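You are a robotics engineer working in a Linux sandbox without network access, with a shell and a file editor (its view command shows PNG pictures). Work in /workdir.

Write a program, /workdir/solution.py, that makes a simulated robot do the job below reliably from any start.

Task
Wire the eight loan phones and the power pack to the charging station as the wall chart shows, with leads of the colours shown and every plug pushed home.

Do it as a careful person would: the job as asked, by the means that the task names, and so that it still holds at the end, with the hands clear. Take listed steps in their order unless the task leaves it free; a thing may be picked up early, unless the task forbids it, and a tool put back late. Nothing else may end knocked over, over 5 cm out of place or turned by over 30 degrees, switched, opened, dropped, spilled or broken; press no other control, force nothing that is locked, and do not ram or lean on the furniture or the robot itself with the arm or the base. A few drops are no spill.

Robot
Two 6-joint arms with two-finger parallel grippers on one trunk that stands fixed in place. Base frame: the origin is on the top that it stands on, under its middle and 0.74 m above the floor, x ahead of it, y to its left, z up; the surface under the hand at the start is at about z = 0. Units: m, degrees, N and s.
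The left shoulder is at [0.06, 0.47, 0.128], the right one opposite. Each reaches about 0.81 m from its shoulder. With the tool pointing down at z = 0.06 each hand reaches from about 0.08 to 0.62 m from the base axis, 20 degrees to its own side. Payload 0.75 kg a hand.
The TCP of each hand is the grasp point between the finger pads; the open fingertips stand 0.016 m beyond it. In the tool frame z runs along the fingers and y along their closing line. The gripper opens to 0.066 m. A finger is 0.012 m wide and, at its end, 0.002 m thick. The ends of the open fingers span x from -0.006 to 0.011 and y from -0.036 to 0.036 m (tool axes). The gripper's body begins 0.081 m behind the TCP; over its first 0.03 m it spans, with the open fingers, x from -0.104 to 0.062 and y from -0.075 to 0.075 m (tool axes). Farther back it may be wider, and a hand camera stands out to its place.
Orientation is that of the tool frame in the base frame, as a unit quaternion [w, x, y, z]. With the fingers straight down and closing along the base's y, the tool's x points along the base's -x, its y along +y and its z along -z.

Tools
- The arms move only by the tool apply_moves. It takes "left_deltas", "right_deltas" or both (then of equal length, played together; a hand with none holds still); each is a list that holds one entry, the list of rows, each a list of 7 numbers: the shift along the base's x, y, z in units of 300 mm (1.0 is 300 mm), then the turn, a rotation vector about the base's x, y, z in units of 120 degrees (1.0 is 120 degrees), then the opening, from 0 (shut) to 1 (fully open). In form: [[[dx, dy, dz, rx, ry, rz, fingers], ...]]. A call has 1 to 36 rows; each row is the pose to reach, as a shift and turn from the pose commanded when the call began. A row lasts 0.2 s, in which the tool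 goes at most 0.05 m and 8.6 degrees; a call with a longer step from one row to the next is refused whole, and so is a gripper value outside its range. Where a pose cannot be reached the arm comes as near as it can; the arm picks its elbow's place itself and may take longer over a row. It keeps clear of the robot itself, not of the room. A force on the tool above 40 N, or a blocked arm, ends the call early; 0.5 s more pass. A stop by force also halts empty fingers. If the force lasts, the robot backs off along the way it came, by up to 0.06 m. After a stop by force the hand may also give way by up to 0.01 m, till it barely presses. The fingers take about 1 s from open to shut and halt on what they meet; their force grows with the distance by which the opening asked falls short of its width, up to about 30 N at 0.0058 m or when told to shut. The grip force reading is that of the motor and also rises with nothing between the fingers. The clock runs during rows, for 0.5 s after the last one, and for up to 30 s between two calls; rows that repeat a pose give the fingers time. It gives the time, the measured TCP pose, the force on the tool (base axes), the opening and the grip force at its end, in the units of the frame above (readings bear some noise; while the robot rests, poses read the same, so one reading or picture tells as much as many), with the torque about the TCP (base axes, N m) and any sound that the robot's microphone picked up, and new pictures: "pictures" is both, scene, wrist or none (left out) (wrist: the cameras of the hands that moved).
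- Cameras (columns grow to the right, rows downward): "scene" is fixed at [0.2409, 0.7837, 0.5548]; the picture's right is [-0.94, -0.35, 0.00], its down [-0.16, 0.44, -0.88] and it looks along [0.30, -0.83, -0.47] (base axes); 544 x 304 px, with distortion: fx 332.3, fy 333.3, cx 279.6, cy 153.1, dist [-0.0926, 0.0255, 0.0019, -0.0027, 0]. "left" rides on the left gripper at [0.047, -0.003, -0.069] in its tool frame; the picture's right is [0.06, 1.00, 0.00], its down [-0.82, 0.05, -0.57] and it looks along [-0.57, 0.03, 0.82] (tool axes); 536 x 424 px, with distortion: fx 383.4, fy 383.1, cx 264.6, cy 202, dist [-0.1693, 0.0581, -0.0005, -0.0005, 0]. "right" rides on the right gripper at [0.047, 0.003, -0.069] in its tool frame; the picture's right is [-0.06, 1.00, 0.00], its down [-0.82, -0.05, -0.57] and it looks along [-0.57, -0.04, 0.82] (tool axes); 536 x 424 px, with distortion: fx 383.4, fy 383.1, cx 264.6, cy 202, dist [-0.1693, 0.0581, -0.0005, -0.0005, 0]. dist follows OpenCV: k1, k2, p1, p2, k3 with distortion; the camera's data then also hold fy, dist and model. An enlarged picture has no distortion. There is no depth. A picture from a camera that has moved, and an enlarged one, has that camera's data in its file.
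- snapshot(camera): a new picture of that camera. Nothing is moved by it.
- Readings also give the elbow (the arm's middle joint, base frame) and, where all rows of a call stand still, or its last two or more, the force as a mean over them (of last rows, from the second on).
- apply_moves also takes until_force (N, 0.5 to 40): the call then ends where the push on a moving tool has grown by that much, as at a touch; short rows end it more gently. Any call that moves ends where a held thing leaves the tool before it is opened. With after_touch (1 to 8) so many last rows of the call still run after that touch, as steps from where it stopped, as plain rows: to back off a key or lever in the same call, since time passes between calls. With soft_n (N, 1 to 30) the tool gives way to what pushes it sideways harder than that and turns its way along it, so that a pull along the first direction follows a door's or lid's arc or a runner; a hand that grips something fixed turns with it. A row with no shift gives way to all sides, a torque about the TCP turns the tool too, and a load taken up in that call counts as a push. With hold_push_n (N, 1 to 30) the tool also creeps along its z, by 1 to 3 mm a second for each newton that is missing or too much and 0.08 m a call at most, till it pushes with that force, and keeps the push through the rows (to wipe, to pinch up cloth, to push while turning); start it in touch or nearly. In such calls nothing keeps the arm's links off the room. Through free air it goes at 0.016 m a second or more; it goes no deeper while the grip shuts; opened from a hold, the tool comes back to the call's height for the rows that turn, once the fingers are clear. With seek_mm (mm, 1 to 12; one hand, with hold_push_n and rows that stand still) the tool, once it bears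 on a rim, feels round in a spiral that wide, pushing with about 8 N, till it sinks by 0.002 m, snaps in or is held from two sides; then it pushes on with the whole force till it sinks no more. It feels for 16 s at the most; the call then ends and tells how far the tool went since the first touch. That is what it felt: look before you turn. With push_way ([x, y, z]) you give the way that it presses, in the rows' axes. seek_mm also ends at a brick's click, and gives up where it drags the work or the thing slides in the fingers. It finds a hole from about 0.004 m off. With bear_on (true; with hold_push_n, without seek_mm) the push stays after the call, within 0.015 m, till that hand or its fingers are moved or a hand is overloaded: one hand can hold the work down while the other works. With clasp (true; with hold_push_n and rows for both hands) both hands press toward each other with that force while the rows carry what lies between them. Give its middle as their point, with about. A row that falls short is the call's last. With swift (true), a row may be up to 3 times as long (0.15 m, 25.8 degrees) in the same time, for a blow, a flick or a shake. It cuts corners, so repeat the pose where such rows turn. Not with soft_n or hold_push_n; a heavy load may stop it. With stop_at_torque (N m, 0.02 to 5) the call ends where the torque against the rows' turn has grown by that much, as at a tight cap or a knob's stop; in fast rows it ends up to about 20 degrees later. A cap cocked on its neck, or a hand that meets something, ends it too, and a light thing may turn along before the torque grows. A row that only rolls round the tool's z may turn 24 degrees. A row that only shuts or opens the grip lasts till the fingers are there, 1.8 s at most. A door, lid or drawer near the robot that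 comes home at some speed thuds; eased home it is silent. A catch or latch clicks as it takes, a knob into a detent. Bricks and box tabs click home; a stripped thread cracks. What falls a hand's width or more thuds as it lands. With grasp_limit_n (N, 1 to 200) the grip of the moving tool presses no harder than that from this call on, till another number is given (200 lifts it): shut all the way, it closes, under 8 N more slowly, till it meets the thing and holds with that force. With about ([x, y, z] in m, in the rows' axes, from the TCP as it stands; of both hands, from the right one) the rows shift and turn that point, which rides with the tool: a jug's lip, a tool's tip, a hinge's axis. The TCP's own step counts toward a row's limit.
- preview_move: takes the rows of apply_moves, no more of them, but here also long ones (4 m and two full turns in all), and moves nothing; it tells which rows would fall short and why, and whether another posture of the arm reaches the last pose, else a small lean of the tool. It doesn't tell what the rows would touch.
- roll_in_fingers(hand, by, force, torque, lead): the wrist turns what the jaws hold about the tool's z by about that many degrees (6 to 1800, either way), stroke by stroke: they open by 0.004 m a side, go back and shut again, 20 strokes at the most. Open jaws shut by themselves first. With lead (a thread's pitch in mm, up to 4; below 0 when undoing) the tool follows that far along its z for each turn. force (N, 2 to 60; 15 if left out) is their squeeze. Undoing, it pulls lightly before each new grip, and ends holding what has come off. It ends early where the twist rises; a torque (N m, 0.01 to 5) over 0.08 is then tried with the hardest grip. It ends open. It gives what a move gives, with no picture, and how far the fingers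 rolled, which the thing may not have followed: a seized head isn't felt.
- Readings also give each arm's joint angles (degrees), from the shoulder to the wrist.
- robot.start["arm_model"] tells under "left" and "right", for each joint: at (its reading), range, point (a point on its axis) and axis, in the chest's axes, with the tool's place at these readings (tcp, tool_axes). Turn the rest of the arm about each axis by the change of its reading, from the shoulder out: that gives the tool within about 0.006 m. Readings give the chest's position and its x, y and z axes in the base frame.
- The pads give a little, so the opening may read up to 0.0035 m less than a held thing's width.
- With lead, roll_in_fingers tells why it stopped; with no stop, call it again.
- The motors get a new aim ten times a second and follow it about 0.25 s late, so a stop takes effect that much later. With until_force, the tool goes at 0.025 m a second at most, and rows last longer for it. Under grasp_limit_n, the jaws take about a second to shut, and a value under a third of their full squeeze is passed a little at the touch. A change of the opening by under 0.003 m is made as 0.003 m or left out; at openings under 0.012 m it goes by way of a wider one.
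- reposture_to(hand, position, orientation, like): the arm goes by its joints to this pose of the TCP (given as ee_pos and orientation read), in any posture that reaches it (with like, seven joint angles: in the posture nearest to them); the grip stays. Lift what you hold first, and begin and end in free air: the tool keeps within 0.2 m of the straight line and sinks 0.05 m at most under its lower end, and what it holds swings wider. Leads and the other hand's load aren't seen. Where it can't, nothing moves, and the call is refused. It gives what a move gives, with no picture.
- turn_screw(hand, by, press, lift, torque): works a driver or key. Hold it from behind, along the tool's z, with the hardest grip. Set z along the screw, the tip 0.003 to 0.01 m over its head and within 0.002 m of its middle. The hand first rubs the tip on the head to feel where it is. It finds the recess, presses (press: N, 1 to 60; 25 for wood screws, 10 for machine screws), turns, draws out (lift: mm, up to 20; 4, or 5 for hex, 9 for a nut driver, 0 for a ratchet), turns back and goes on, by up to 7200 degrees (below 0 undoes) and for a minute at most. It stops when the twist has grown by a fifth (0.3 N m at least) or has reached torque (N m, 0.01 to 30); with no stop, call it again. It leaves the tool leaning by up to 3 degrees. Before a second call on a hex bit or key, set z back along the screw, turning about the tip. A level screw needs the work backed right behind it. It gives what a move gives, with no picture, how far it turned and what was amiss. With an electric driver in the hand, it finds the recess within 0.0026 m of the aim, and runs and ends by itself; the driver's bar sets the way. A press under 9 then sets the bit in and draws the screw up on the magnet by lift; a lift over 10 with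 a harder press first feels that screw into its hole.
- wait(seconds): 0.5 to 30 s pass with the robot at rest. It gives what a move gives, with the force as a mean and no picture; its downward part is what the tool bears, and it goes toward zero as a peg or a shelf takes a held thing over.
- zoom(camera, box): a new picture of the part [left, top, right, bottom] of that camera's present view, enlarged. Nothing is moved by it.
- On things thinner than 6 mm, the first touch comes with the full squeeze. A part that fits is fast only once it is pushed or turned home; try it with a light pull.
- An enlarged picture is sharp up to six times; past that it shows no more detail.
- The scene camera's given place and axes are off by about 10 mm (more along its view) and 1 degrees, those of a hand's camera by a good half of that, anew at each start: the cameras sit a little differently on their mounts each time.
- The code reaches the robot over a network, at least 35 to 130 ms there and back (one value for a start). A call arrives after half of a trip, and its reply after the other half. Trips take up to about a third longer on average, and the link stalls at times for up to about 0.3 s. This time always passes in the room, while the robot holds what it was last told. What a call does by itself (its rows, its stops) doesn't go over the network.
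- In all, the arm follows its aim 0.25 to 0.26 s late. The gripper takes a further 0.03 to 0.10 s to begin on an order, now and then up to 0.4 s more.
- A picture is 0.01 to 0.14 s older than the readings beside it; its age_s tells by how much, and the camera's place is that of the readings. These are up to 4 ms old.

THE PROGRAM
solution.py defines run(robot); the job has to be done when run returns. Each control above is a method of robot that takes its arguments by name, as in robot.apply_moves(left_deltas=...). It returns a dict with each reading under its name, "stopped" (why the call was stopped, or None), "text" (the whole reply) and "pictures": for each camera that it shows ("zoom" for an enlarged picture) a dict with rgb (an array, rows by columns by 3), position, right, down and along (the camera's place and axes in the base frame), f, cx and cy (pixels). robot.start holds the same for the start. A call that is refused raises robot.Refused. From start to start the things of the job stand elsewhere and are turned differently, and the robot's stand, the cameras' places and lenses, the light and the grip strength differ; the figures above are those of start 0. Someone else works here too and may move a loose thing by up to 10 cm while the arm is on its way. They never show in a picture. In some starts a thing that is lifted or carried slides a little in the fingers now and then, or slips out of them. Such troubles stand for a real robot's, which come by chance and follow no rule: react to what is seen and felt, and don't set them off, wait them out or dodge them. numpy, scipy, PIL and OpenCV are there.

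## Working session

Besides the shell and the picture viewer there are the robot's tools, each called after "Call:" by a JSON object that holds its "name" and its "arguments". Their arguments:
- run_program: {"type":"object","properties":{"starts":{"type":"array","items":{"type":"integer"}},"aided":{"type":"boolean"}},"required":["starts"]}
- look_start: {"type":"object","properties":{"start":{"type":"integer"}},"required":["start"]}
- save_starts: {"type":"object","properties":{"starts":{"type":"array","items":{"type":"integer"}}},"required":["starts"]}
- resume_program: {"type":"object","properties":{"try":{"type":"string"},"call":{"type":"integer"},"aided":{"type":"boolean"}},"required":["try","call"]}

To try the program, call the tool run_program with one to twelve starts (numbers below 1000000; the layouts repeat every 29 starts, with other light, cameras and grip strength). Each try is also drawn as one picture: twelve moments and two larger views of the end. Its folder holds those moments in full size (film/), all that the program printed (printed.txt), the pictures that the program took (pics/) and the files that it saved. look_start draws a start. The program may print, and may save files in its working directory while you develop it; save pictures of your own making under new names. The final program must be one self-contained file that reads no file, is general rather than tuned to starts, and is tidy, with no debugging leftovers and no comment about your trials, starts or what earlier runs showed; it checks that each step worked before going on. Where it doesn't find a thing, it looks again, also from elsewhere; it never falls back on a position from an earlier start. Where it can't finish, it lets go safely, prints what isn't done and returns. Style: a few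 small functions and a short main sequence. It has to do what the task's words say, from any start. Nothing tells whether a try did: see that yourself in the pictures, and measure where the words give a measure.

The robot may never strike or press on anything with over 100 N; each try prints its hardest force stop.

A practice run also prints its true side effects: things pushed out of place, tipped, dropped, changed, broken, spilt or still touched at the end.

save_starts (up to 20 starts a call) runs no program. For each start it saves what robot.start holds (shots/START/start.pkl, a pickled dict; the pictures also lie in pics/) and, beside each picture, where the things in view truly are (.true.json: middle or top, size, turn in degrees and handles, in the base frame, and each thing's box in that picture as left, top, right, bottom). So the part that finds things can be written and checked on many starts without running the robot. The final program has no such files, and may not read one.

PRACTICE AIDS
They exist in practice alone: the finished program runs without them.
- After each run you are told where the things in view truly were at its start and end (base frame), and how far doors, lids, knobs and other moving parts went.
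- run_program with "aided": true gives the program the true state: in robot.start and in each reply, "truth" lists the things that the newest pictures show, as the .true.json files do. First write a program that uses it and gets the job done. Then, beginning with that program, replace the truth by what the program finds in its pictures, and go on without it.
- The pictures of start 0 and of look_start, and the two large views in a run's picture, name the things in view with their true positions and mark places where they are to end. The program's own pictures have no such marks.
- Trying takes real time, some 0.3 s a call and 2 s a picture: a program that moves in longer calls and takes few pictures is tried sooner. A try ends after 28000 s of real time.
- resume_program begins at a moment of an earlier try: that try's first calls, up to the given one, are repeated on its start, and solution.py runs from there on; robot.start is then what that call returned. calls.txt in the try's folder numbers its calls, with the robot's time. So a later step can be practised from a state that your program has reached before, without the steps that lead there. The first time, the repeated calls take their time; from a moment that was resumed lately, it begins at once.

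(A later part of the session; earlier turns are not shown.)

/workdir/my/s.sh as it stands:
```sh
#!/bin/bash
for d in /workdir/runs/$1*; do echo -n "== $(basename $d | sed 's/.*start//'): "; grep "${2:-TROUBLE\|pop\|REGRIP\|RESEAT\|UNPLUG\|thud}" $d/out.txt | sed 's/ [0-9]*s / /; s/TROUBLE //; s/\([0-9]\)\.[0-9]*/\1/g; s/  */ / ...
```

Call:
{"name": "run_program", "arguments": {"starts": [152,167,171,156,159,158,162,165,166,169,172,173]}}

```text
start 152: the program ran to its end; ended at 107 s after 114 calls; force stops 0; side effects: none; picture: runs/048_start152/film.png
truly, at the start (base frame, m): white lead middle [0.106, 0.316, 0.002]; wide plug middle [0.196, 0.356, 0.004], turned -74.0 degrees; narrow plug middle [0.198, 0.313, 0.004], turned -77.0 degrees; red lead middle [0.133, 0.251, 0.002]; wide plug middle [0.224, 0.275, 0.004], turned -86.0 degrees; white lead middle [0.155, 0.188, 0.002]; wide plug middle [0.249, 0.203, 0.004], turned -93.0 degrees; red lead middle [0.169, 0.174, 0.005]; wide plug middle [0.26, 0.156, 0.011], turned -115.0 degrees; red lead middle [0.201, 0.1, 0.002]; wide plug middle [0.295, 0.081, 0.004], turned -112.0 degrees; narrow plug middle [0.278, 0.045, 0.004], turned -113.0 degrees; white lead middle [0.167, -0.03, 0.002]; wide plug middle [0.262, -0.023, 0.004], turned -98.0 degrees; white lead middle [0.124, -0.138, 0.002]; wide plug middle [0.214, -0.109, 0.004], turned -85.0 degrees
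truly, at the end (base frame, m): white lead middle [0.106, 0.316, 0.002]; red lead middle [0.133, 0.251, 0.002]; white lead middle [0.155, 0.188, 0.002]; red lead middle [0.169, 0.174, 0.005]; red lead middle [0.201, 0.1, 0.002]; wide plug middle [0.295, 0.081, 0.004], turned -112.0 degrees; white lead middle [0.167, -0.03, 0.002]; white lead middle [0.124, -0.138, 0.002]; red lead middle [0.143, -0.204, 0.002]; wide plug middle [0.237, -0.188, 0.004], turned -93.0 degrees; black lead middle [0.196, -0.268, 0.002]; loan phone middle [0.46, -0.024, 0.068], turned -92.0 degrees; loan phone middle [0.467, 0.18, 0.068], turned -92.0 degrees; loan phone middle [0.458, -0.092, 0.068], turned -92.0 degrees; loan phone middle [0.464, 0.112, 0.068], turned -92.0 degrees; loan phone middle [0.462, 0.044, 0.068], turned -92.0 degrees
Nothing is wired: the wall chart could not be read.
real 360 cpu 32

start 167: the program ran to its end; ended at 1175 s after 576 calls; force stops 0; side effects: none; picture: runs/048_start167/film.png
truly, at the start (base frame, m): white lead middle [0.117, 0.304, 0.002]; wide plug middle [0.205, 0.339, 0.004], turned -80.0 degrees; red lead middle [0.11, 0.189, 0.002]; wide plug middle [0.199, 0.221, 0.004], turned -82.0 degrees; white lead middle [0.068, 0.08, 0.003]; wide plug middle [0.162, 0.094, 0.004], turned -94.0 degrees; red lead middle [0.133, 0.049, 0.002]; wide plug middle [0.226, 0.07, 0.004], turned -90.0 degrees; red lead middle [0.129, -0.017, 0.002]; wide plug middle [0.224, -0.004, 0.004], turned -95.0 degrees; white lead middle [0.133, -0.102, 0.002]; wide plug middle [0.226, -0.082, 0.004], turned -90.0 degrees; white lead middle [0.111, -0.18, 0.002]; wide plug middle [0.203, -0.158, 0.004], turned -89.0 degrees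; red lead middle [0.111, -0.249, 0.002]; wide plug middle [0.206, -0.237, 0.004], turned -95.0 degrees
truly, at the end (base frame, m): white lead middle [0.206, 0.208, 0.022]; red lead middle [0.211, 0.004, 0.022]; white lead middle [0.209, 0.138, 0.022]; wide plug middle [0.258, 0.191, 0.028], turned -87.0 degrees; red lead middle [0.216, 0.046, 0.034]; wide plug middle [0.264, -0.013, 0.028], turned -88.0 degrees; narrow plug middle [0.313, 0.056, 0.067], turned -88.0 degrees; red lead middle [0.211, 0.204, 0.039]; wide plug middle [0.26, 0.123, 0.028], turned -88.0 degrees; white lead middle [0.223, -0.136, 0.037]; wide plug middle [0.271, -0.217, 0.028], turned -88.0 degrees; white lead middle [0.219, -0.2, 0.023]; wide plug middle [0.269, -0.149, 0.028], turned -88.0 degrees; narrow plug middle [0.321, -0.216, 0.068], turned -88.0 degrees; red lead middle [0.218, -0.133, 0.024]; wide plug middle [0.267, -0.081, 0.028], turned -88.0 degrees
All leads are wired and their plugs are home.
real 3426 cpu 119

start 171: the program ran to its end; ended at 1232 s after 636 calls; force stops 3, the hardest at 40 N; side effects: none; picture: runs/048_start171/film.png
truly, at the start (base frame, m): white lead middle [0.176, 0.264, 0.002]; wide plug middle [0.26, 0.307, 0.004], turned -75.0 degrees; narrow plug middle [0.27, 0.269, 0.004], turned -75.0 degrees; red lead middle [0.111, 0.199, 0.002]; wide plug middle [0.203, 0.224, 0.004], turned -87.0 degrees; white lead middle [0.15, 0.105, 0.003]; wide plug middle [0.24, 0.146, 0.004], turned -75.0 degrees; red lead middle [0.129, 0.054, 0.003]; red lead middle [0.141, -0.019, 0.002]; wide plug middle [0.234, 0.0, 0.004], turned -91.0 degrees; white lead middle [0.107, -0.11, 0.003]; wide plug middle [0.199,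 -0.088, 0.005], turned -90.0 degrees; white lead middle [0.168, -0.089, 0.002]; wide plug middle [0.261, -0.071, 0.004], turned -92.0 degrees; red lead middle [0.151, -0.236, 0.003]; wide plug middle [0.247, -0.217, 0.004], turned -87.0 degrees
truly, at the end (base frame, m): white lead middle [0.257, 0.211, 0.022]; red lead middle [0.252, 0.011, 0.022]; white lead middle [0.256, 0.144, 0.022]; red lead middle [0.258, 0.05, 0.037]; wide plug middle [0.305, -0.011, 0.028], turned -91.0 degrees; narrow plug middle [0.356, 0.056, 0.067], turned -91.0 degrees; red lead middle [0.262, 0.209, 0.039]; white lead middle [0.257, -0.132, 0.037]; wide plug middle [0.302, -0.215, 0.028], turned -91.0 degrees; white lead middle [0.249, -0.192, 0.023]; narrow plug middle [0.352, -0.215, 0.067], turned -91.0 degrees; red lead middle [0.251, -0.128, 0.023]; black lead middle [0.215, -0.319, 0.011]; round plug middle [0.3, -0.273, 0.027], turned -91.0 degrees; round plug middle [0.308, -0.379, 0.027], turned -106.0 degrees; power pack middle [0.402, -0.405, 0.048], turned -106.0 degrees
All leads are wired and their plugs are home.
real 3620 cpu 131

start 156: the program ran to its end; ended at 1140 s after 606 calls; force stops 3, the hardest at 40 N; side effects: none; picture: runs/048_start156/film.png
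truly, at the start (base frame, m): white lead middle [0.23, 0.376, 0.002]; wide plug middle [0.322, 0.349, 0.004], turned -119.0 degrees; narrow plug middle [0.302, 0.314, 0.004], turned -119.0 degrees; red lead middle [0.221, 0.242, 0.004]; wide plug middle [0.313, 0.273, 0.004], turned -82.0 degrees; narrow plug middle [0.313, 0.235, 0.004], turned -86.0 degrees; white lead middle [0.217, 0.19, 0.004]; wide plug middle [0.307, 0.196, 0.005], turned -101.0 degrees; narrow plug middle [0.309, 0.154, 0.004], turned -101.0 degrees; red lead middle [0.217, 0.103, 0.002]; wide plug middle [0.311, 0.118, 0.004], turned -94.0 degrees; narrow plug middle [0.308, 0.078, 0.004], turned -94.0 degrees; red lead middle [0.227, 0.016, 0.002]; wide plug middle [0.319, 0.044, 0.004], turned -86.0 degrees; narrow plug middle [0.321, 0.004, 0.004], turned -86.0 degrees; white lead middle [0.212, -0.064, 0.002]
truly, at the end (base frame, m): white lead middle [0.33, 0.268, 0.023]; wide plug middle [0.385, 0.316, 0.028], turned -93.0 degrees; narrow plug middle [0.432, 0.245, 0.067], turned -93.0 degrees; red lead middle [0.32, 0.066, 0.023]; wide plug middle [0.376, 0.113, 0.028], turned -93.0 degrees; narrow plug middle [0.423, 0.042, 0.067], turned -93.0 degrees; white lead middle [0.326, 0.202, 0.022]; wide plug middle [0.381, 0.248, 0.028], turned -90.0 degrees; narrow plug middle [0.429, 0.179, 0.067], turned -93.0 degrees; red lead middle [0.328, 0.108, 0.037]; wide plug middle [0.373, 0.045, 0.028], turned -93.0 degrees; narrow plug middle [0.426, 0.11, 0.067], turned -93.0 degrees; red lead middle [0.336, 0.267, 0.038]; wide plug middle [0.378, 0.181, 0.028], turned -95.0 degrees; narrow plug middle [0.435, 0.313, 0.067], turned -92.0 degrees; white lead middle [0.321, -0.075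, 0.039]
All leads are wired and their plugs are home.
real 3471 cpu 123

start 159: the program ran to its end; ended at 1212 s after 606 calls; force stops 5, the hardest at 40 N; side effects: none; picture: runs/048_start159/film.png
truly, at the start (base frame, m): white lead middle [0.265, 0.375, 0.002]; wide plug middle [0.359, 0.38, 0.004], turned -100.0 degrees; narrow plug middle [0.353, 0.34, 0.004], turned -100.0 degrees; red lead middle [0.246, 0.244, 0.003]; wide plug middle [0.338, 0.277, 0.004], turned -78.0 degrees; narrow plug middle [0.335, 0.247, 0.004], turned -73.0 degrees; white lead middle [0.239, 0.197, 0.003]; wide plug middle [0.333, 0.195, 0.004], turned -102.0 degrees; narrow plug middle [0.327, 0.162, 0.004], turned -100.0 degrees; red lead middle [0.276, 0.097, 0.002]; wide plug middle [0.368, 0.124, 0.004], turned -86.0 degrees; narrow plug middle [0.37, 0.084, 0.004], turned -86.0 degrees; red lead middle [0.276, 0.012, 0.002]; wide plug middle [0.364, 0.048, 0.004], turned -80.0 degrees; narrow plug middle [0.371, 0.009, 0.004], turned -80.0 degrees; white lead middle [0.256, -0.056, 0.002]
truly, at the end (base frame, m): white lead middle [0.357, 0.26, 0.022]; wide plug middle [0.407, 0.312, 0.028], turned -88.0 degrees; narrow plug middle [0.459, 0.246, 0.067], turned -88.0 degrees; red lead middle [0.374, 0.1, 0.036]; wide plug middle [0.417, 0.041, 0.028], turned 91.0 degrees; narrow plug middle [0.464, 0.11, 0.067], turned 93.0 degrees; white lead middle [0.358, 0.195, 0.023]; wide plug middle [0.409, 0.244, 0.028], turned -88.0 degrees; narrow plug middle [0.461, 0.179, 0.067], turned -89.0 degrees; red lead middle [0.362, 0.057, 0.023]; wide plug middle [0.414, 0.108, 0.028], turned -88.0 degrees; narrow plug middle [0.466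, 0.042, 0.067], turned -88.0 degrees; red lead middle [0.362, 0.258, 0.038]; wide plug middle [0.412, 0.176, 0.028], turned -88.0 degrees; narrow plug middle [0.457, 0.313, 0.067], turned -87.0 degrees; white lead middle [0.372, -0.148, 0.023]
All leads are wired and their plugs are home.
real 3570 cpu 131

start 158: the program ran to its end; ended at 1050 s after 532 calls; force stops 8, the hardest at 40 N; side effects: none; picture: runs/048_start158/film.png
truly, at the start (base frame, m): white lead middle [0.295, 0.368, 0.002]; wide plug middle [0.39, 0.375, 0.004], turned -98.0 degrees; narrow plug middle [0.384, 0.336, 0.004], turned -98.0 degrees; red lead middle [0.3, 0.243, 0.002]; wide plug middle [0.388, 0.28, 0.004], turned -79.0 degrees; narrow plug middle [0.395, 0.241, 0.004], turned -79.0 degrees; white lead middle [0.253, 0.147, 0.002]; wide plug middle [0.328, 0.205, 0.004], turned -64.0 degrees; narrow plug middle [0.345, 0.169, 0.004], turned -64.0 degrees; red lead middle [0.296, 0.092, 0.002]; wide plug middle [0.388, 0.117, 0.004], turned -87.0 degrees; narrow plug middle [0.39, 0.077, 0.004], turned -87.0 degrees; red lead middle [0.319, 0.011, 0.002]; wide plug middle [0.406, 0.041, 0.004], turned -78.0 degrees; narrow plug middle [0.415, 0.002, 0.004], turned -78.0 degrees; white lead middle [0.234, -0.032, 0.002]
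truly, at the end (base frame, m): white lead middle [0.389, 0.254, 0.022]; red lead middle [0.392, 0.052, 0.022]; white lead middle [0.391, 0.186, 0.022]; wide plug middle [0.442, 0.237, 0.028], turned -89.0 degrees; red lead middle [0.395, 0.093, 0.039]; wide plug middle [0.445, 0.034, 0.028], turned -89.0 degrees; narrow plug middle [0.494, 0.102, 0.067], turned -89.0 degrees; red lead middle [0.394, 0.251, 0.039]; wide plug middle [0.443, 0.17, 0.028], turned -90.0 degrees; white lead middle [0.398, -0.154, 0.023]; wide plug middle [0.448, -0.103, 0.028], turned -89.0 degrees; narrow plug middle [0.499, -0.17, 0.068], turned -90.0 degrees; white lead middle [0.402, -0.089, 0.039]; red lead middle [0.392, -0.077, 0.025]; wide plug middle [0.447, -0.035, 0.028], turned -89.0 degrees; black lead middle [0.368, -0.263, 0.014]
All leads are wired and their plugs are home.
real 3026 cpu 117

start 162: the program ran to its end; ended at 1053 s after 557 calls; force stops 4, the hardest at 40 N; side effects: none; picture: runs/048_start162/film.png
truly, at the start (base frame, m): white lead middle [0.185, 0.298, 0.002]; wide plug middle [0.28, 0.298, 0.004], turned -102.0 degrees; red lead middle [0.106, 0.18, 0.002]; wide plug middle [0.198, 0.207, 0.004], turned -86.0 degrees; white lead middle [0.203, 0.136, 0.002]; wide plug middle [0.296, 0.158, 0.004], turned -89.0 degrees; narrow plug middle [0.295, 0.118, 0.004], turned -90.0 degrees; red lead middle [0.163, 0.049, 0.002]; wide plug middle [0.255, 0.072, 0.004], turned -88.0 degrees; red lead middle [0.195, -0.031, 0.002]; wide plug middle [0.286, -0.002, 0.004], turned -84.0 degrees; narrow plug middle [0.29, -0.042, 0.004], turned -84.0 degrees; white lead middle [0.183, -0.102, 0.002]; wide plug middle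 [0.276, -0.082, 0.004], turned -90.0 degrees; narrow plug middle [0.276, -0.122, 0.004], turned -90.0 degrees; white lead middle [0.192, -0.184, 0.002]
truly, at the end (base frame, m): white lead middle [0.275, 0.209, 0.023]; red lead middle [0.273, 0.006, 0.023]; wide plug middle [0.325, 0.055, 0.028], turned -91.0 degrees; narrow plug middle [0.375, -0.014, 0.067], turned -90.0 degrees; white lead middle [0.274, 0.143, 0.022]; wide plug middle [0.327, 0.191, 0.028], turned -91.0 degrees; narrow plug middle [0.376, 0.122, 0.067], turned -91.0 degrees; red lead middle [0.278, 0.049, 0.036]; wide plug middle [0.325, -0.013, 0.028], turned -91.0 degrees; narrow plug middle [0.376, 0.055, 0.067], turned -91.0 degrees; red lead middle [0.281, 0.207, 0.039]; white lead middle [0.272, -0.197, 0.023]; wide plug middle [0.323, -0.149, 0.028], turned -91.0 degrees; narrow plug middle [0.373, -0.217, 0.067], turned -91.0 degrees; white lead middle [0.278, -0.134, 0.038]; wide plug middle [0.323, -0.217, 0.028], turned -91.0 degrees
All leads are wired and their plugs are home.
real 3328 cpu 111

start 165: the program ran to its end; ended at 1079 s after 548 calls; force stops 6, the hardest at 40 N; side effects: none; picture: runs/048_start165/film.png
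truly, at the start (base frame, m): white lead middle [0.259, 0.315, 0.002]; wide plug middle [0.347, 0.351, 0.004], turned -80.0 degrees; narrow plug middle [0.354, 0.312, 0.004], turned -80.0 degrees; red lead middle [0.179, 0.201, 0.002]; wide plug middle [0.273, 0.216, 0.004], turned -93.0 degrees; narrow plug middle [0.271, 0.176, 0.004], turned -93.0 degrees; white lead middle [0.269, 0.197, 0.004]; wide plug middle [0.362, 0.212, 0.004], turned -94.0 degrees; narrow plug middle [0.359, 0.173, 0.004], turned -94.0 degrees; red lead middle [0.264, 0.079, 0.003]; wide plug middle [0.345, 0.123, 0.004], turned -73.0 degrees; narrow plug middle [0.358, 0.099, 0.004], turned -72.0 degrees; red lead middle [0.265, 0.043, 0.003]; wide plug middle [0.363, 0.04, 0.005], turned -101.0 degrees; narrow plug middle [0.349, 0.006, 0.004], turned -97.0 degrees; white lead middle [0.266, -0.062, 0.002]
truly, at the end (base frame, m): white lead middle [0.362, 0.252, 0.022]; wide plug middle [0.409, 0.307, 0.028], turned -85.0 degrees; narrow plug middle [0.465, 0.244, 0.067], turned -85.0 degrees; red lead middle [0.367, 0.251, 0.038]; wide plug middle [0.421, 0.172, 0.028], turned -86.0 degrees; narrow plug middle [0.459, 0.311, 0.067], turned -84.0 degrees; white lead middle [0.366, 0.19, 0.022]; wide plug middle [0.415, 0.239, 0.028], turned -85.0 degrees; narrow plug middle [0.471, 0.176, 0.067], turned -85.0 degrees; red lead middle [0.381, 0.048, 0.023]; wide plug middle [0.427, 0.104, 0.028], turned -85.0 degrees; narrow plug middle [0.482, 0.04, 0.067], turned -85.0 degrees; red lead middle [0.379, 0.092, 0.039]; wide plug middle [0.433, 0.036, 0.028], turned -86.0 degrees; narrow plug middle [0.477, 0.108, 0.067], turned -85.0 degrees; white lead middle [0.398, -0.089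, 0.039]
All leads are wired and their plugs are home.
real 3161 cpu 126

start 166: the program ran to its end; ended at 1086 s after 571 calls; force stops 5, the hardest at 40 N; side effects: none; picture: runs/048_start166/film.png
truly, at the start (base frame, m): white lead middle [0.25, 0.247, 0.002]; wide plug middle [0.338, 0.282, 0.004], turned -81.0 degrees; narrow plug middle [0.344, 0.242, 0.004], turned -81.0 degrees; red lead middle [0.275, 0.145, 0.002]; wide plug middle [0.368, 0.168, 0.004], turned -88.0 degrees; narrow plug middle [0.369, 0.128, 0.004], turned -88.0 degrees; white lead middle [0.283, 0.075, 0.002]; wide plug middle [0.376, 0.096, 0.004], turned -90.0 degrees; narrow plug middle [0.376, 0.056, 0.004], turned -90.0 degrees; red lead middle [0.236, 0.004, 0.002]; wide plug middle [0.329, 0.025, 0.004], turned -90.0 degrees; narrow plug middle [0.328, -0.015, 0.004], turned -90.0 degrees; red lead middle [0.256, -0.077, 0.002]; wide plug middle [0.348, -0.052, 0.004], turned -87.0 degrees; narrow plug middle [0.35, -0.092, 0.004], turned -87.0 degrees; white lead middle [0.262, -0.149, 0.002]
truly, at the end (base frame, m): white lead middle [0.369, 0.162, 0.022]; wide plug middle [0.418, 0.215, 0.028], turned -87.0 degrees; narrow plug middle [0.473, 0.15, 0.067], turned -87.0 degrees; red lead middle [0.382, -0.042, 0.023]; wide plug middle [0.431, 0.011, 0.028], turned -87.0 degrees; narrow plug middle [0.484, -0.055, 0.067], turned -87.0 degrees; white lead middle [0.374, 0.094, 0.022]; wide plug middle [0.423, 0.147, 0.028], turned -86.0 degrees; narrow plug middle [0.477, 0.082, 0.067], turned -87.0 degrees; red lead middle [0.38, -0.001, 0.041]; wide plug middle [0.435, -0.057, 0.028], turned -87.0 degrees; narrow plug middle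 [0.479, 0.013, 0.067], turned -85.0 degrees; red lead middle [0.376, 0.159, 0.038]; wide plug middle [0.426, 0.079, 0.028], turned -87.0 degrees; narrow plug middle [0.468, 0.217, 0.067], turned -86.0 degrees; white lead middle [0.395, -0.247, 0.023]
All leads are wired and their plugs are home.
real 3208 cpu 129

start 169: the program ran to its end; ended at 1007 s after 531 calls; force stops 0; side effects: none; picture: runs/048_start169/film.png
truly, at the start (base frame, m): white lead middle [0.174, 0.319, 0.002]; wide plug middle [0.268, 0.333, 0.004], turned -94.0 degrees; narrow plug middle [0.265, 0.293, 0.004], turned -94.0 degrees; red lead middle [0.233, 0.251, 0.002]; wide plug middle [0.326, 0.272, 0.004], turned -90.0 degrees; narrow plug middle [0.326, 0.232, 0.004], turned -90.0 degrees; white lead middle [0.194, 0.167, 0.002]; wide plug middle [0.285, 0.197, 0.004], turned -84.0 degrees; narrow plug middle [0.288, 0.157, 0.004], turned -84.0 degrees; red lead middle [0.201, 0.078, 0.002]; wide plug middle [0.288, 0.118, 0.004], turned -78.0 degrees; narrow plug middle [0.296, 0.079, 0.004], turned -78.0 degrees; red lead middle [0.233, 0.023, 0.002]; wide plug middle [0.326, 0.044, 0.004], turned -90.0 degrees; narrow plug middle [0.326, 0.004, 0.004], turned -90.0 degrees; white lead middle [0.233, -0.053, 0.002]
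truly, at the end (base frame, m): white lead middle [0.329, 0.271, 0.023]; wide plug middle [0.383, 0.319, 0.028], turned -94.0 degrees; narrow plug middle [0.43, 0.248, 0.067], turned -93.0 degrees; red lead middle [0.318, 0.07, 0.022]; wide plug middle [0.373, 0.116, 0.028], turned -94.0 degrees; narrow plug middle [0.42, 0.045, 0.067], turned -93.0 degrees; white lead middle [0.326, 0.204, 0.022]; wide plug middle [0.38, 0.251, 0.028], turned -92.0 degrees; red lead middle [0.324, 0.11, 0.039]; wide plug middle [0.37, 0.048, 0.028], turned -93.0 degrees; narrow plug middle [0.423, 0.112, 0.067], turned -93.0 degrees; red lead middle [0.335, 0.269, 0.038]; wide plug middle [0.377, 0.184, 0.028], turned -93.0 degrees; narrow plug middle [0.434, 0.316, 0.067], turned -92.0 degrees; white lead middle [0.309, -0.134, 0.023]; wide plug middle [0.363, -0.089, 0.028], turned -93.0 degrees
All leads are wired and their plugs are home.
real 2968 cpu 114

start 172: the program ran to its end; ended at 999 s after 511 calls; force stops 4, the hardest at 40 N; side effects: none; picture: runs/048_start172/film.png
truly, at the start (base frame, m): white lead middle [0.252, 0.353, 0.002]; wide plug middle [0.347, 0.356, 0.004], turned -101.0 degrees; narrow plug middle [0.34, 0.316, 0.004], turned -101.0 degrees; red lead middle [0.178, 0.187, 0.002]; white lead middle [0.231, 0.141, 0.002]; wide plug middle [0.327, 0.146, 0.004], turned -106.0 degrees; narrow plug middle [0.316, 0.108, 0.004], turned -106.0 degrees; red lead middle [0.22, 0.065, 0.002]; wide plug middle [0.316, 0.068, 0.004], turned -101.0 degrees; narrow plug middle [0.308, 0.029, 0.004], turned -101.0 degrees; red lead middle [0.21, -0.038, 0.002]; wide plug middle [0.3, -0.008, 0.004], turned -84.0 degrees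; narrow plug middle [0.304, -0.048, 0.004], turned -84.0 degrees; white lead middle [0.229, -0.111, 0.002]; wide plug middle [0.319, -0.081, 0.004], turned -85.0 degrees; narrow plug middle [0.323, -0.121, 0.004], turned -85.0 degrees
truly, at the end (base frame, m): white lead middle [0.327, 0.207, 0.022]; red lead middle [0.33, 0.003, 0.022]; white lead middle [0.339, 0.131, 0.02]; red lead middle [0.333, 0.045, 0.038]; wide plug middle [0.383, -0.015, 0.028], turned -89.0 degrees; narrow plug middle [0.431, 0.053, 0.067], turned -89.0 degrees; red lead middle [0.333, 0.204, 0.039]; white lead middle [0.334, -0.2, 0.023]; wide plug middle [0.385, -0.151, 0.028], turned -89.0 degrees; white lead middle [0.339, -0.137, 0.039]; wide plug middle [0.386, -0.219, 0.028], turned -89.0 degrees; red lead middle [0.335, -0.134, 0.024]; black lead middle [0.311, -0.337, 0.013]; round plug middle [0.386, -0.277, 0.028], turned -89.0 degrees; round plug middle [0.413, -0.381, 0.027], turned -91.0 degrees; power pack middle [0.511, -0.384, 0.048], turned -92.0 degrees
All leads are wired and their plugs are home.
real 3052 cpu 111

start 173: the program ran to its end; ended at 1083 s after 580 calls; force stops 5, the hardest at 40 N; side effects: none; picture: runs/048_start173/film.png
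truly, at the start (base frame, m): white lead middle [0.289, 0.333, 0.002]; wide plug middle [0.376, 0.293, 0.004], turned -127.0 degrees; narrow plug middle [0.351, 0.261, 0.004], turned -127.0 degrees; red lead middle [0.283, 0.201, 0.002]; wide plug middle [0.376, 0.222, 0.004], turned -90.0 degrees; narrow plug middle [0.376, 0.182, 0.004], turned -90.0 degrees; white lead middle [0.284, 0.129, 0.002]; wide plug middle [0.378, 0.142, 0.004], turned -95.0 degrees; narrow plug middle [0.374, 0.103, 0.004], turned -95.0 degrees; red lead middle [0.262, 0.055, 0.002]; wide plug middle [0.356, 0.066, 0.004], turned -96.0 degrees; narrow plug middle [0.352, 0.026, 0.004], turned -96.0 degrees; red lead middle [0.27, -0.034, 0.002]; wide plug middle [0.362, -0.01, 0.004], turned -88.0 degrees; narrow plug middle [0.363, -0.05, 0.004], turned -88.0 degrees; white lead middle [0.277, -0.096, 0.002]
truly, at the end (base frame, m): white lead middle [0.373, 0.203, 0.022]; wide plug middle [0.423, 0.254, 0.028], turned -88.0 degrees; narrow plug middle [0.476, 0.188, 0.067], turned -88.0 degrees; red lead middle [0.378, 0.001, 0.022]; wide plug middle [0.43, 0.051, 0.028], turned -88.0 degrees; narrow plug middle [0.482, -0.016, 0.067], turned -88.0 degrees; white lead middle [0.374, 0.137, 0.022]; wide plug middle [0.426, 0.187, 0.028], turned -88.0 degrees; narrow plug middle [0.478, 0.12, 0.067], turned -89.0 degrees; red lead middle [0.38, 0.041, 0.041]; wide plug middle [0.432, -0.017, 0.028], turned -88.0 degrees; narrow plug middle [0.48, 0.052, 0.067], turned -88.0 degrees; red lead middle [0.379, 0.2, 0.039]; wide plug middle [0.428, 0.119, 0.028], turned -88.0 degrees; narrow plug middle [0.474, 0.255, 0.067], turned -88.0 degrees; white lead middle [0.386, -0.204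, 0.023]
All leads are wired and their plugs are home.
real 3219 cpu 127
```

```bash
cd /workdir/my; bash s.sh 048 "TROUBLE\|pop\|REGRIP\|RESEAT\|UNPLUG\|thud\|TOW\|out of reach" 38; cut -c1-220 ../runs/048_start152/out.txt | head -12; sed -n 1,170p ../src/c_station.py
```

```text
== 152: 40 the wall chart could not be read;77 the wall chart could not be read;114 the wall chart could not be read;
== 156: 520 shifted;
== 158: 
== 159: 307 relay;362 REGRIP;
== 162: 370 REGRIP;
== 165: 
== 166: 208 shifted;
== 167: 71 REGRIP;140 REGRIP;376 REGRIP;393 REGRIP;
== 169: 
== 171: 123 shifted;185 REGRIP;447 REGRIP;501 REGRIP;
== 172: 
== 173: 121 shifted;
34 33s chart text=[(2, 'white', 1.0), (5, 'red', 0.23), (4, 'red', 1.0), (3, 'red', 1.0), (1, 'red', 0.17), (7, 'red', 1.0), (8, 'white', 1.0), (6, 'white', 0.97)]
37 35s chart text=[(2, 'white', 1.0), (1, 'red', 0.2), (4, 'red', 1.0), (3, 'red', 1.0), (5, 'red', 0.24), (7, 'red', 1.0), (8, 'white', 1.0), (6, 'white', 0.97)]
40 37s chart text=[(2, 'white', 1.0), (1, 'red', 0.22), (5, 'red', 0.45), (3, 'red', 1.0), (4, 'red', 1.0), (7, 'red', 1.0), (8, 'white', 1.0), (6, 'white', 0.97)]
40 37s TROUBLE text=the wall chart could not be read
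71 67s chart text=[(2, 'white', 1.0), (5, 'red', 0.23), (4, 'red', 1.0), (3, 'red', 1.0), (1, 'red', 0.18), (7, 'red', 1.0), (8, 'white', 1.0), (6, 'white', 0.97)]
74 69s chart text=[(2, 'white', 1.0), (1, 'red', 0.21), (4, 'red', 1.0), (3, 'red', 1.0), (5, 'red', 0.23), (7, 'red', 1.0), (8, 'white', 1.0), (6, 'white', 0.97)]
77 70s chart text=[(2, 'white', 1.0), (1, 'red', 0.22), (5, 'red', 0.45), (3, 'red', 1.0), (4, 'red', 1.0), (7, 'red', 1.0), (8, 'white', 1.0), (6, 'white', 0.97)]
77 70s TROUBLE text=the wall chart could not be read
108 103s chart text=[(2, 'white', 1.0), (5, 'red', 0.23), (4, 'red', 1.0), (3, 'red', 1.0), (1, 'red', 0.18), (7, 'red', 1.0), (8, 'white', 1.0), (6, 'white', 0.97)]
111 105s chart text=[(2, 'white', 1.0), (1, 'red', 0.21), (4, 'red', 1.0), (3, 'red', 1.0), (5, 'red', 0.23), (7, 'red', 1.0), (8, 'white', 1.0), (6, 'white', 0.98)]
114 106s chart text=[(2, 'white', 1.0), (1, 'red', 0.21), (5, 'red', 0.45), (3, 'red', 1.0), (4, 'red', 1.0), (7, 'red', 1.0), (8, 'white', 1.0), (6, 'white', 0.97)]
114 106s TROUBLE text=the wall chart could not be read


# ---------------------------------------------------------------- the station, and calibrating the arms on it
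# All poses are in the station's frame: origin on the table under port 5, x into the station, y to the left.

BAYS = range(1, 9)
PORT = (19, 11), lambda u, v: -block(u, v, 13.2, 5.6)
SOCKET = (16, 9), lambda u, v: 0.4 * block(u, v, 10.9, 5.1) - 1.4 * block(u, v, 9.5, 3.7)
SLOT = (11, 5.2), lambda u, v: -block(u, v, 9.5, 3.7)
JACK = (14, 12), lambda u, v: -disc(u, v, 6.5)
VOLTS = (18, 8), lambda u, v: -lettering(u, v, "5V", 13.2, 6, 12)
LABEL = (39, 25), lambda u, v: block(u, v, 30, 15.5) - 0.35 * block(u, v, 25, 8)


def numeral(bay, scale=1):
    return (23 * scale, 23 * scale), lambda u, v: lettering(u, v, str(bay), 12 * scale, 17.5 * scale)


def at_bay(bay, x, y, z):
    return shift(x * MM, ((5 - bay) * 68 + y) * MM, z * MM)


def port_pose(bay):
    return at_bay(bay, 0, 0, 28)


def phone_pose(bay):
    return at_bay(bay, 49.95, 0, 67.6)


DC_IN = at_bay(8, 0, -58, 28)
MARKS = [(DC_IN @ UPRIGHT, JACK)] + [mark for bay in BAYS for mark in (
    (port_pose(bay) @ UPRIGHT, PORT), (phone_pose(bay) @ UPRIGHT, SOCKET),
    (at_bay(bay, 0.43, 0.66, 10.25) @ UPRIGHT, VOLTS), (at_bay(bay, 90.45, 0, 75.2) @ LYING, LABEL))]


def spot_marks(view, marks, reach):
    """The place and the pixel of each mark that shows."""
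    return [(plane[:3, 3], view.project(point)) for plane, mark in marks for point, score in [spot(view, plane, mark, reach)] if score > 0.61]


def fit_camera(view, prior, points, pixels, sigma, scale):
    """Moves a view's pose so that the points fall on their pixels; gives the misses and the covariance."""
    miss = lambda x: (view.project(points, prior @ twist(x)) - pixels).ravel() / 0.3
    x, spread = solve(miss, gap(np.eye(4), inv(prior) @ view.pose), sigma, np.geomspace(scale * 8, scale, 6))
    view.pose = prior @ twist(x)
    return norm(miss(x).reshape(-1, 2), axis=1) * 0.3, spread


def find_numerals(view):
    """Sets a view's pose, and its arm's stand, roughly by the row of numerals on the station's top."""
    step, best = 1.25 * MM, (0, None)
    patterns = [numeral(bay)[1](*grid((23, 23), step / MM)) for bay in BAYS]
    for yaw in np.arange(-20, 21, 4) * DEG:
        plane = shift(0.42, 0, 0.046) @ turn(z=yaw) @ LYING
        patch = view.flat(view.grey, plane, (1.0, 0.5), step)
        votes = sum(np.roll(ndimage.maximum_filter(np.maximum(correlate(patch, pattern) - 0.5, 0), (9, 15)),
                            round((5 - bay) * 68 * MM / step), 1) for bay, pattern in zip(BAYS, patterns))
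        votes = cv2.GaussianBlur(votes, (0, 0), 2)
        if votes.max() > best[0]:
            v, u = (np.unravel_index(votes.argmax(), votes.shape) - np.array(votes.shape) // 2) * step
            best = votes.max(), plane @ shift(u, v) @ inv(LYING) @ shift(-0.0136, 0, -0.046)
    if best[0] < 0.45:
        return False
    view.pose, view.arm.stand = inv(best[1]) @ view.pose, inv(best[1])
    seen = spot_marks(view, [(at_bay(bay, 13.6, 0.3, 46) @ LYING, numeral(bay)) for bay in BAYS], 14 * MM)
    if len(seen) >= 2:
        fit_camera(view, view.pose, *map(np.array, zip(*seen)), [0.004] * 3 + [0.005] * 3, 10)
    return len(seen) >= 2


def sight_station(view, reaches):
    """Finds the camera's pose from the station's marks and adds it to the arm's sights."""
    prior = view.pose
    for reach in reaches:
        seen = spot_marks(view, MARKS, reach * MM)
        if len(seen) < 5:
            return False
        miss, spread = fit_camera(view, prior, *map(np.array, zip(*seen)), [0.01] * 3 + [0.05] * 3, reach / 2)
    if (miss < 1).sum() < max(5, 0.6 * len(seen)):
        return False
    spread = spread + np.diag([0.25 * MM] * 3 + [0.05 * DEG] * 3) ** 2
    view.arm.sights.append((view.q, view.pose, inv(np.linalg.cholesky(spread))))
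    return True


def sight_fingertips(views):
    """Finds the corners of the open fingers, which stay dark in all views of one camera."""
    light = np.max([view.grey / np.percentile(view.grey, 90) for view in views], 0)
    parts, corners = ndimage.label(ndimage.binary_opening(light < 0.55))[0], []
    for side, edge in ((1, parts[:, 0]), (-1, parts[:, -1])):
        v, u = np.nonzero(parts == np.bincount(edge)[1:].argmax() + 1)
        tip = (side * u - v).argmax()
        corners.append((u[tip], v[tip]))
    corners = cv2.cornerSubPix(np.minimum(light, 0.8), np.float32(corners), (9, 9), (2, 2), (3, 20, 0.01))
    views[0].arm.fingertips = corners


def calibrate(arm):
    """Fits the joint offsets, the camera's mount and the arm's base to all that its camera has seen."""
    def misses(error):
        arm.correct(error)
        parts = [weight @ gap(np.eye(4), inv(arm.tool_at(q) @ arm.camera) @ seen) for q, seen, weight in arm.sights]
        if arm.fingertips is not None:
            parts += list((arm.sight.project([FINGERTIP * (1, -1, 1), FINGERTIP], arm.camera) - arm.fingertips) / 0.7)
        return np.concatenate(parts)

    sigma = np.r_[np.array([1, 1, 1, 3, 2, 3]) * DEG, [5 * MM] * 3, [0.6 * DEG] * 3, 0.2, 0.2, 3 * MM, 0.004, 0.004, 0.3]
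    arm.correct(solve(misses, arm.error, sigma, [100, 10, 3])[0])


def find_station(rig):
    for x, y, pitch in ((0.24, 0.15, 0), (0.3, 0.13, 10), (0.2, 0.2, -10)):
        lost = [arm for arm in rig.arms if not arm.sights]
        rig.move({arm: [shift(x, arm.side * y, 0.19) @ hand(pitch * DEG)] for arm in lost})
        for arm in lost:
            if find_numerals(view := rig.look(arm)) and sight_station(view, (12, 5, 2)):
                calibrate(arm)
        if all(arm.sights for arm in rig.arms):
            return
    raise Trouble("the charging station was not found")


def survey_station(rig):
    """Finds the station and calibrates both arms by looking at it from several sides."""
    find_station(rig)
    views = []
    for x, y_left, y_right, z, yaw, pitch, roll in (
            (-70, 230, -50, 135, -22, 5, 8), (-110, 240, -70, 85, 0, 30, 0), (-60, 170, -150, 125, 22, 25, -10),
            (-85, 40, -240, 75, 0, 18, 0), (-170, 30, -250, 65, 20, 20, 0), (-80, 90, -200, 140, 15, 30, 12),
            (-80, 140, -140, 80, -20, 0, 0), (-170, 280, -40, 65, -25, 20, 0), (-160, 200, -180, 65, 5, 25, 0)):
        rig.move({arm: [shift(x * MM, y * MM, z * MM) @ turn(z=yaw * DEG) @ turn(x=roll * DEG) @ hand(pitch * DEG)]
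                  for arm, y in zip(rig.arms, (y_left, y_right))})
        for arm in rig.arms:
            views.append(rig.look(arm))
            if sight_station(views[-1], (10, 4, 2)):
                calibrate(arm)
    for arm in rig.arms:
        sight_fingertips([view for view in views if view.arm is arm])
        calibrate(arm)


# ---------------------------------------------------------------- the wall chart and the power pack

RING = (14, 14), lambda u, v: disc(u, v, 8) - disc(u, v, 6.6)


def colour_shares(rgb, white):
    """How far each cell of a flat picture stands out from its grey ground as red, black or white.

    White is that share lighter than the ground."""
    ground = cv2.medianBlur(rgb.astype("B"), 51) + np.float32(1)
    r, g, b = np.moveaxis(rgb / ground, -1, 0)
    shade = cv2.medianBlur(np.where(b < 0.7, ground[..., 2] - 1, rgb[..., 2]).astype("B"), 7)   # the ground with its shadows
    shade = cv2.morphologyEx(shade, cv2.MORPH_OPEN, cv2.getStructuringElement(cv2.MORPH_ELLIPSE, (27, 27))) + np.float32(1)
    shade = np.minimum(shade, ground[..., 2])
    shares = {"red": (r - g) / 0.7, "white": (rgb[..., 2] / shade - 1) / np.clip(1.2 * (255 / shade - 1), 0.1, white),
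              "black": (0.9 - np.maximum(r, 1.3 * r - 0.3 * g)) / 0.55}
    return {colour: np.clip(2 * share - 0.5, 0, 1) for colour, share in shares.items()}


def find_chart(views):
    """The chart's pose from its row of numerals: origin at the 5, axes as the station's."""
    chart = shift(0.296, -0.02, 0.126)
    for reach in (70 * MM, 20 * MM):
        seen = [(view, bay, view.project(point)) for view in views for bay in BAYS
                for point, score in [spot(view, chart @ at_bay(bay, 0, 0, 0) @ UPRIGHT, numeral(bay, 2.5), reach)] if score > 0.6]
        if len(seen) < 5:
            return None
        miss = lambda x: np.concatenate([view.project((chart @ twist(x) @ at_bay(bay, 0, 0, 0))[:3, 3]) - pixel for view, bay, pixel in seen])
```

```bash
cd /workdir/my; ls ../runs/048_start152/pics | sed -n 40,60p | tr '\n' ' '; grep -h " chart " ../runs/0[234]*/out.txt | grep -v "0\.[1-4][0-9]*)" | python -c "
import sys,re
L=[[float(x) for x in re.findall(r', ([\d.]+)\)',l)] for l in sys.stdin]
print(len(L),sorted(min(l) for l in L)[:15])"; python - <<'E'
import glob,cv2,numpy as np
F=sorted(glob.glob('/workdir/runs/048_start152/pics/*.png'));print(len(F))
import json
F=[f for f in F if 'scene' not in f]
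cv2.imwrite('/workdir/my/m.png',np.hstack([cv2.imread(f)[::-1,::-1] for f in F[20:24] if 'left' in f or 'right' in f][-3:]));print(F[20:24])
E
```

```text
031_left.png 032_right.json 032_right.png 035_left.json 035_left.png 036_right.json 036_right.png 038_left.json 038_left.png 039_right.json 039_right.png 041_left.json 041_left.png 042_right.json 042_right.png 045_left.json 045_left.png 046_right.json 046_right.png 049_left.json 049_left.png 77
['/workdir/runs/048_start152/pics/035_left.png', '/workdir/runs/048_start152/pics/036_right.png', '/workdir/runs/048_start152/pics/038_left.png', '/workdir/runs/048_start152/pics/039_right.png']Traceback (most recent call last):
  File "<string>", line 4, in <module>
    print(len(L),sorted(min(l) for l in L)[:15])
                 ~~~~~~^^^^^^^^^^^^^^^^^^^
  File "<string>", line 4, in <genexpr>
    print(len(L),sorted(min(l) for l in L)[:15])
                        ~~~^^^
ValueError: min() iterable argument is empty
```

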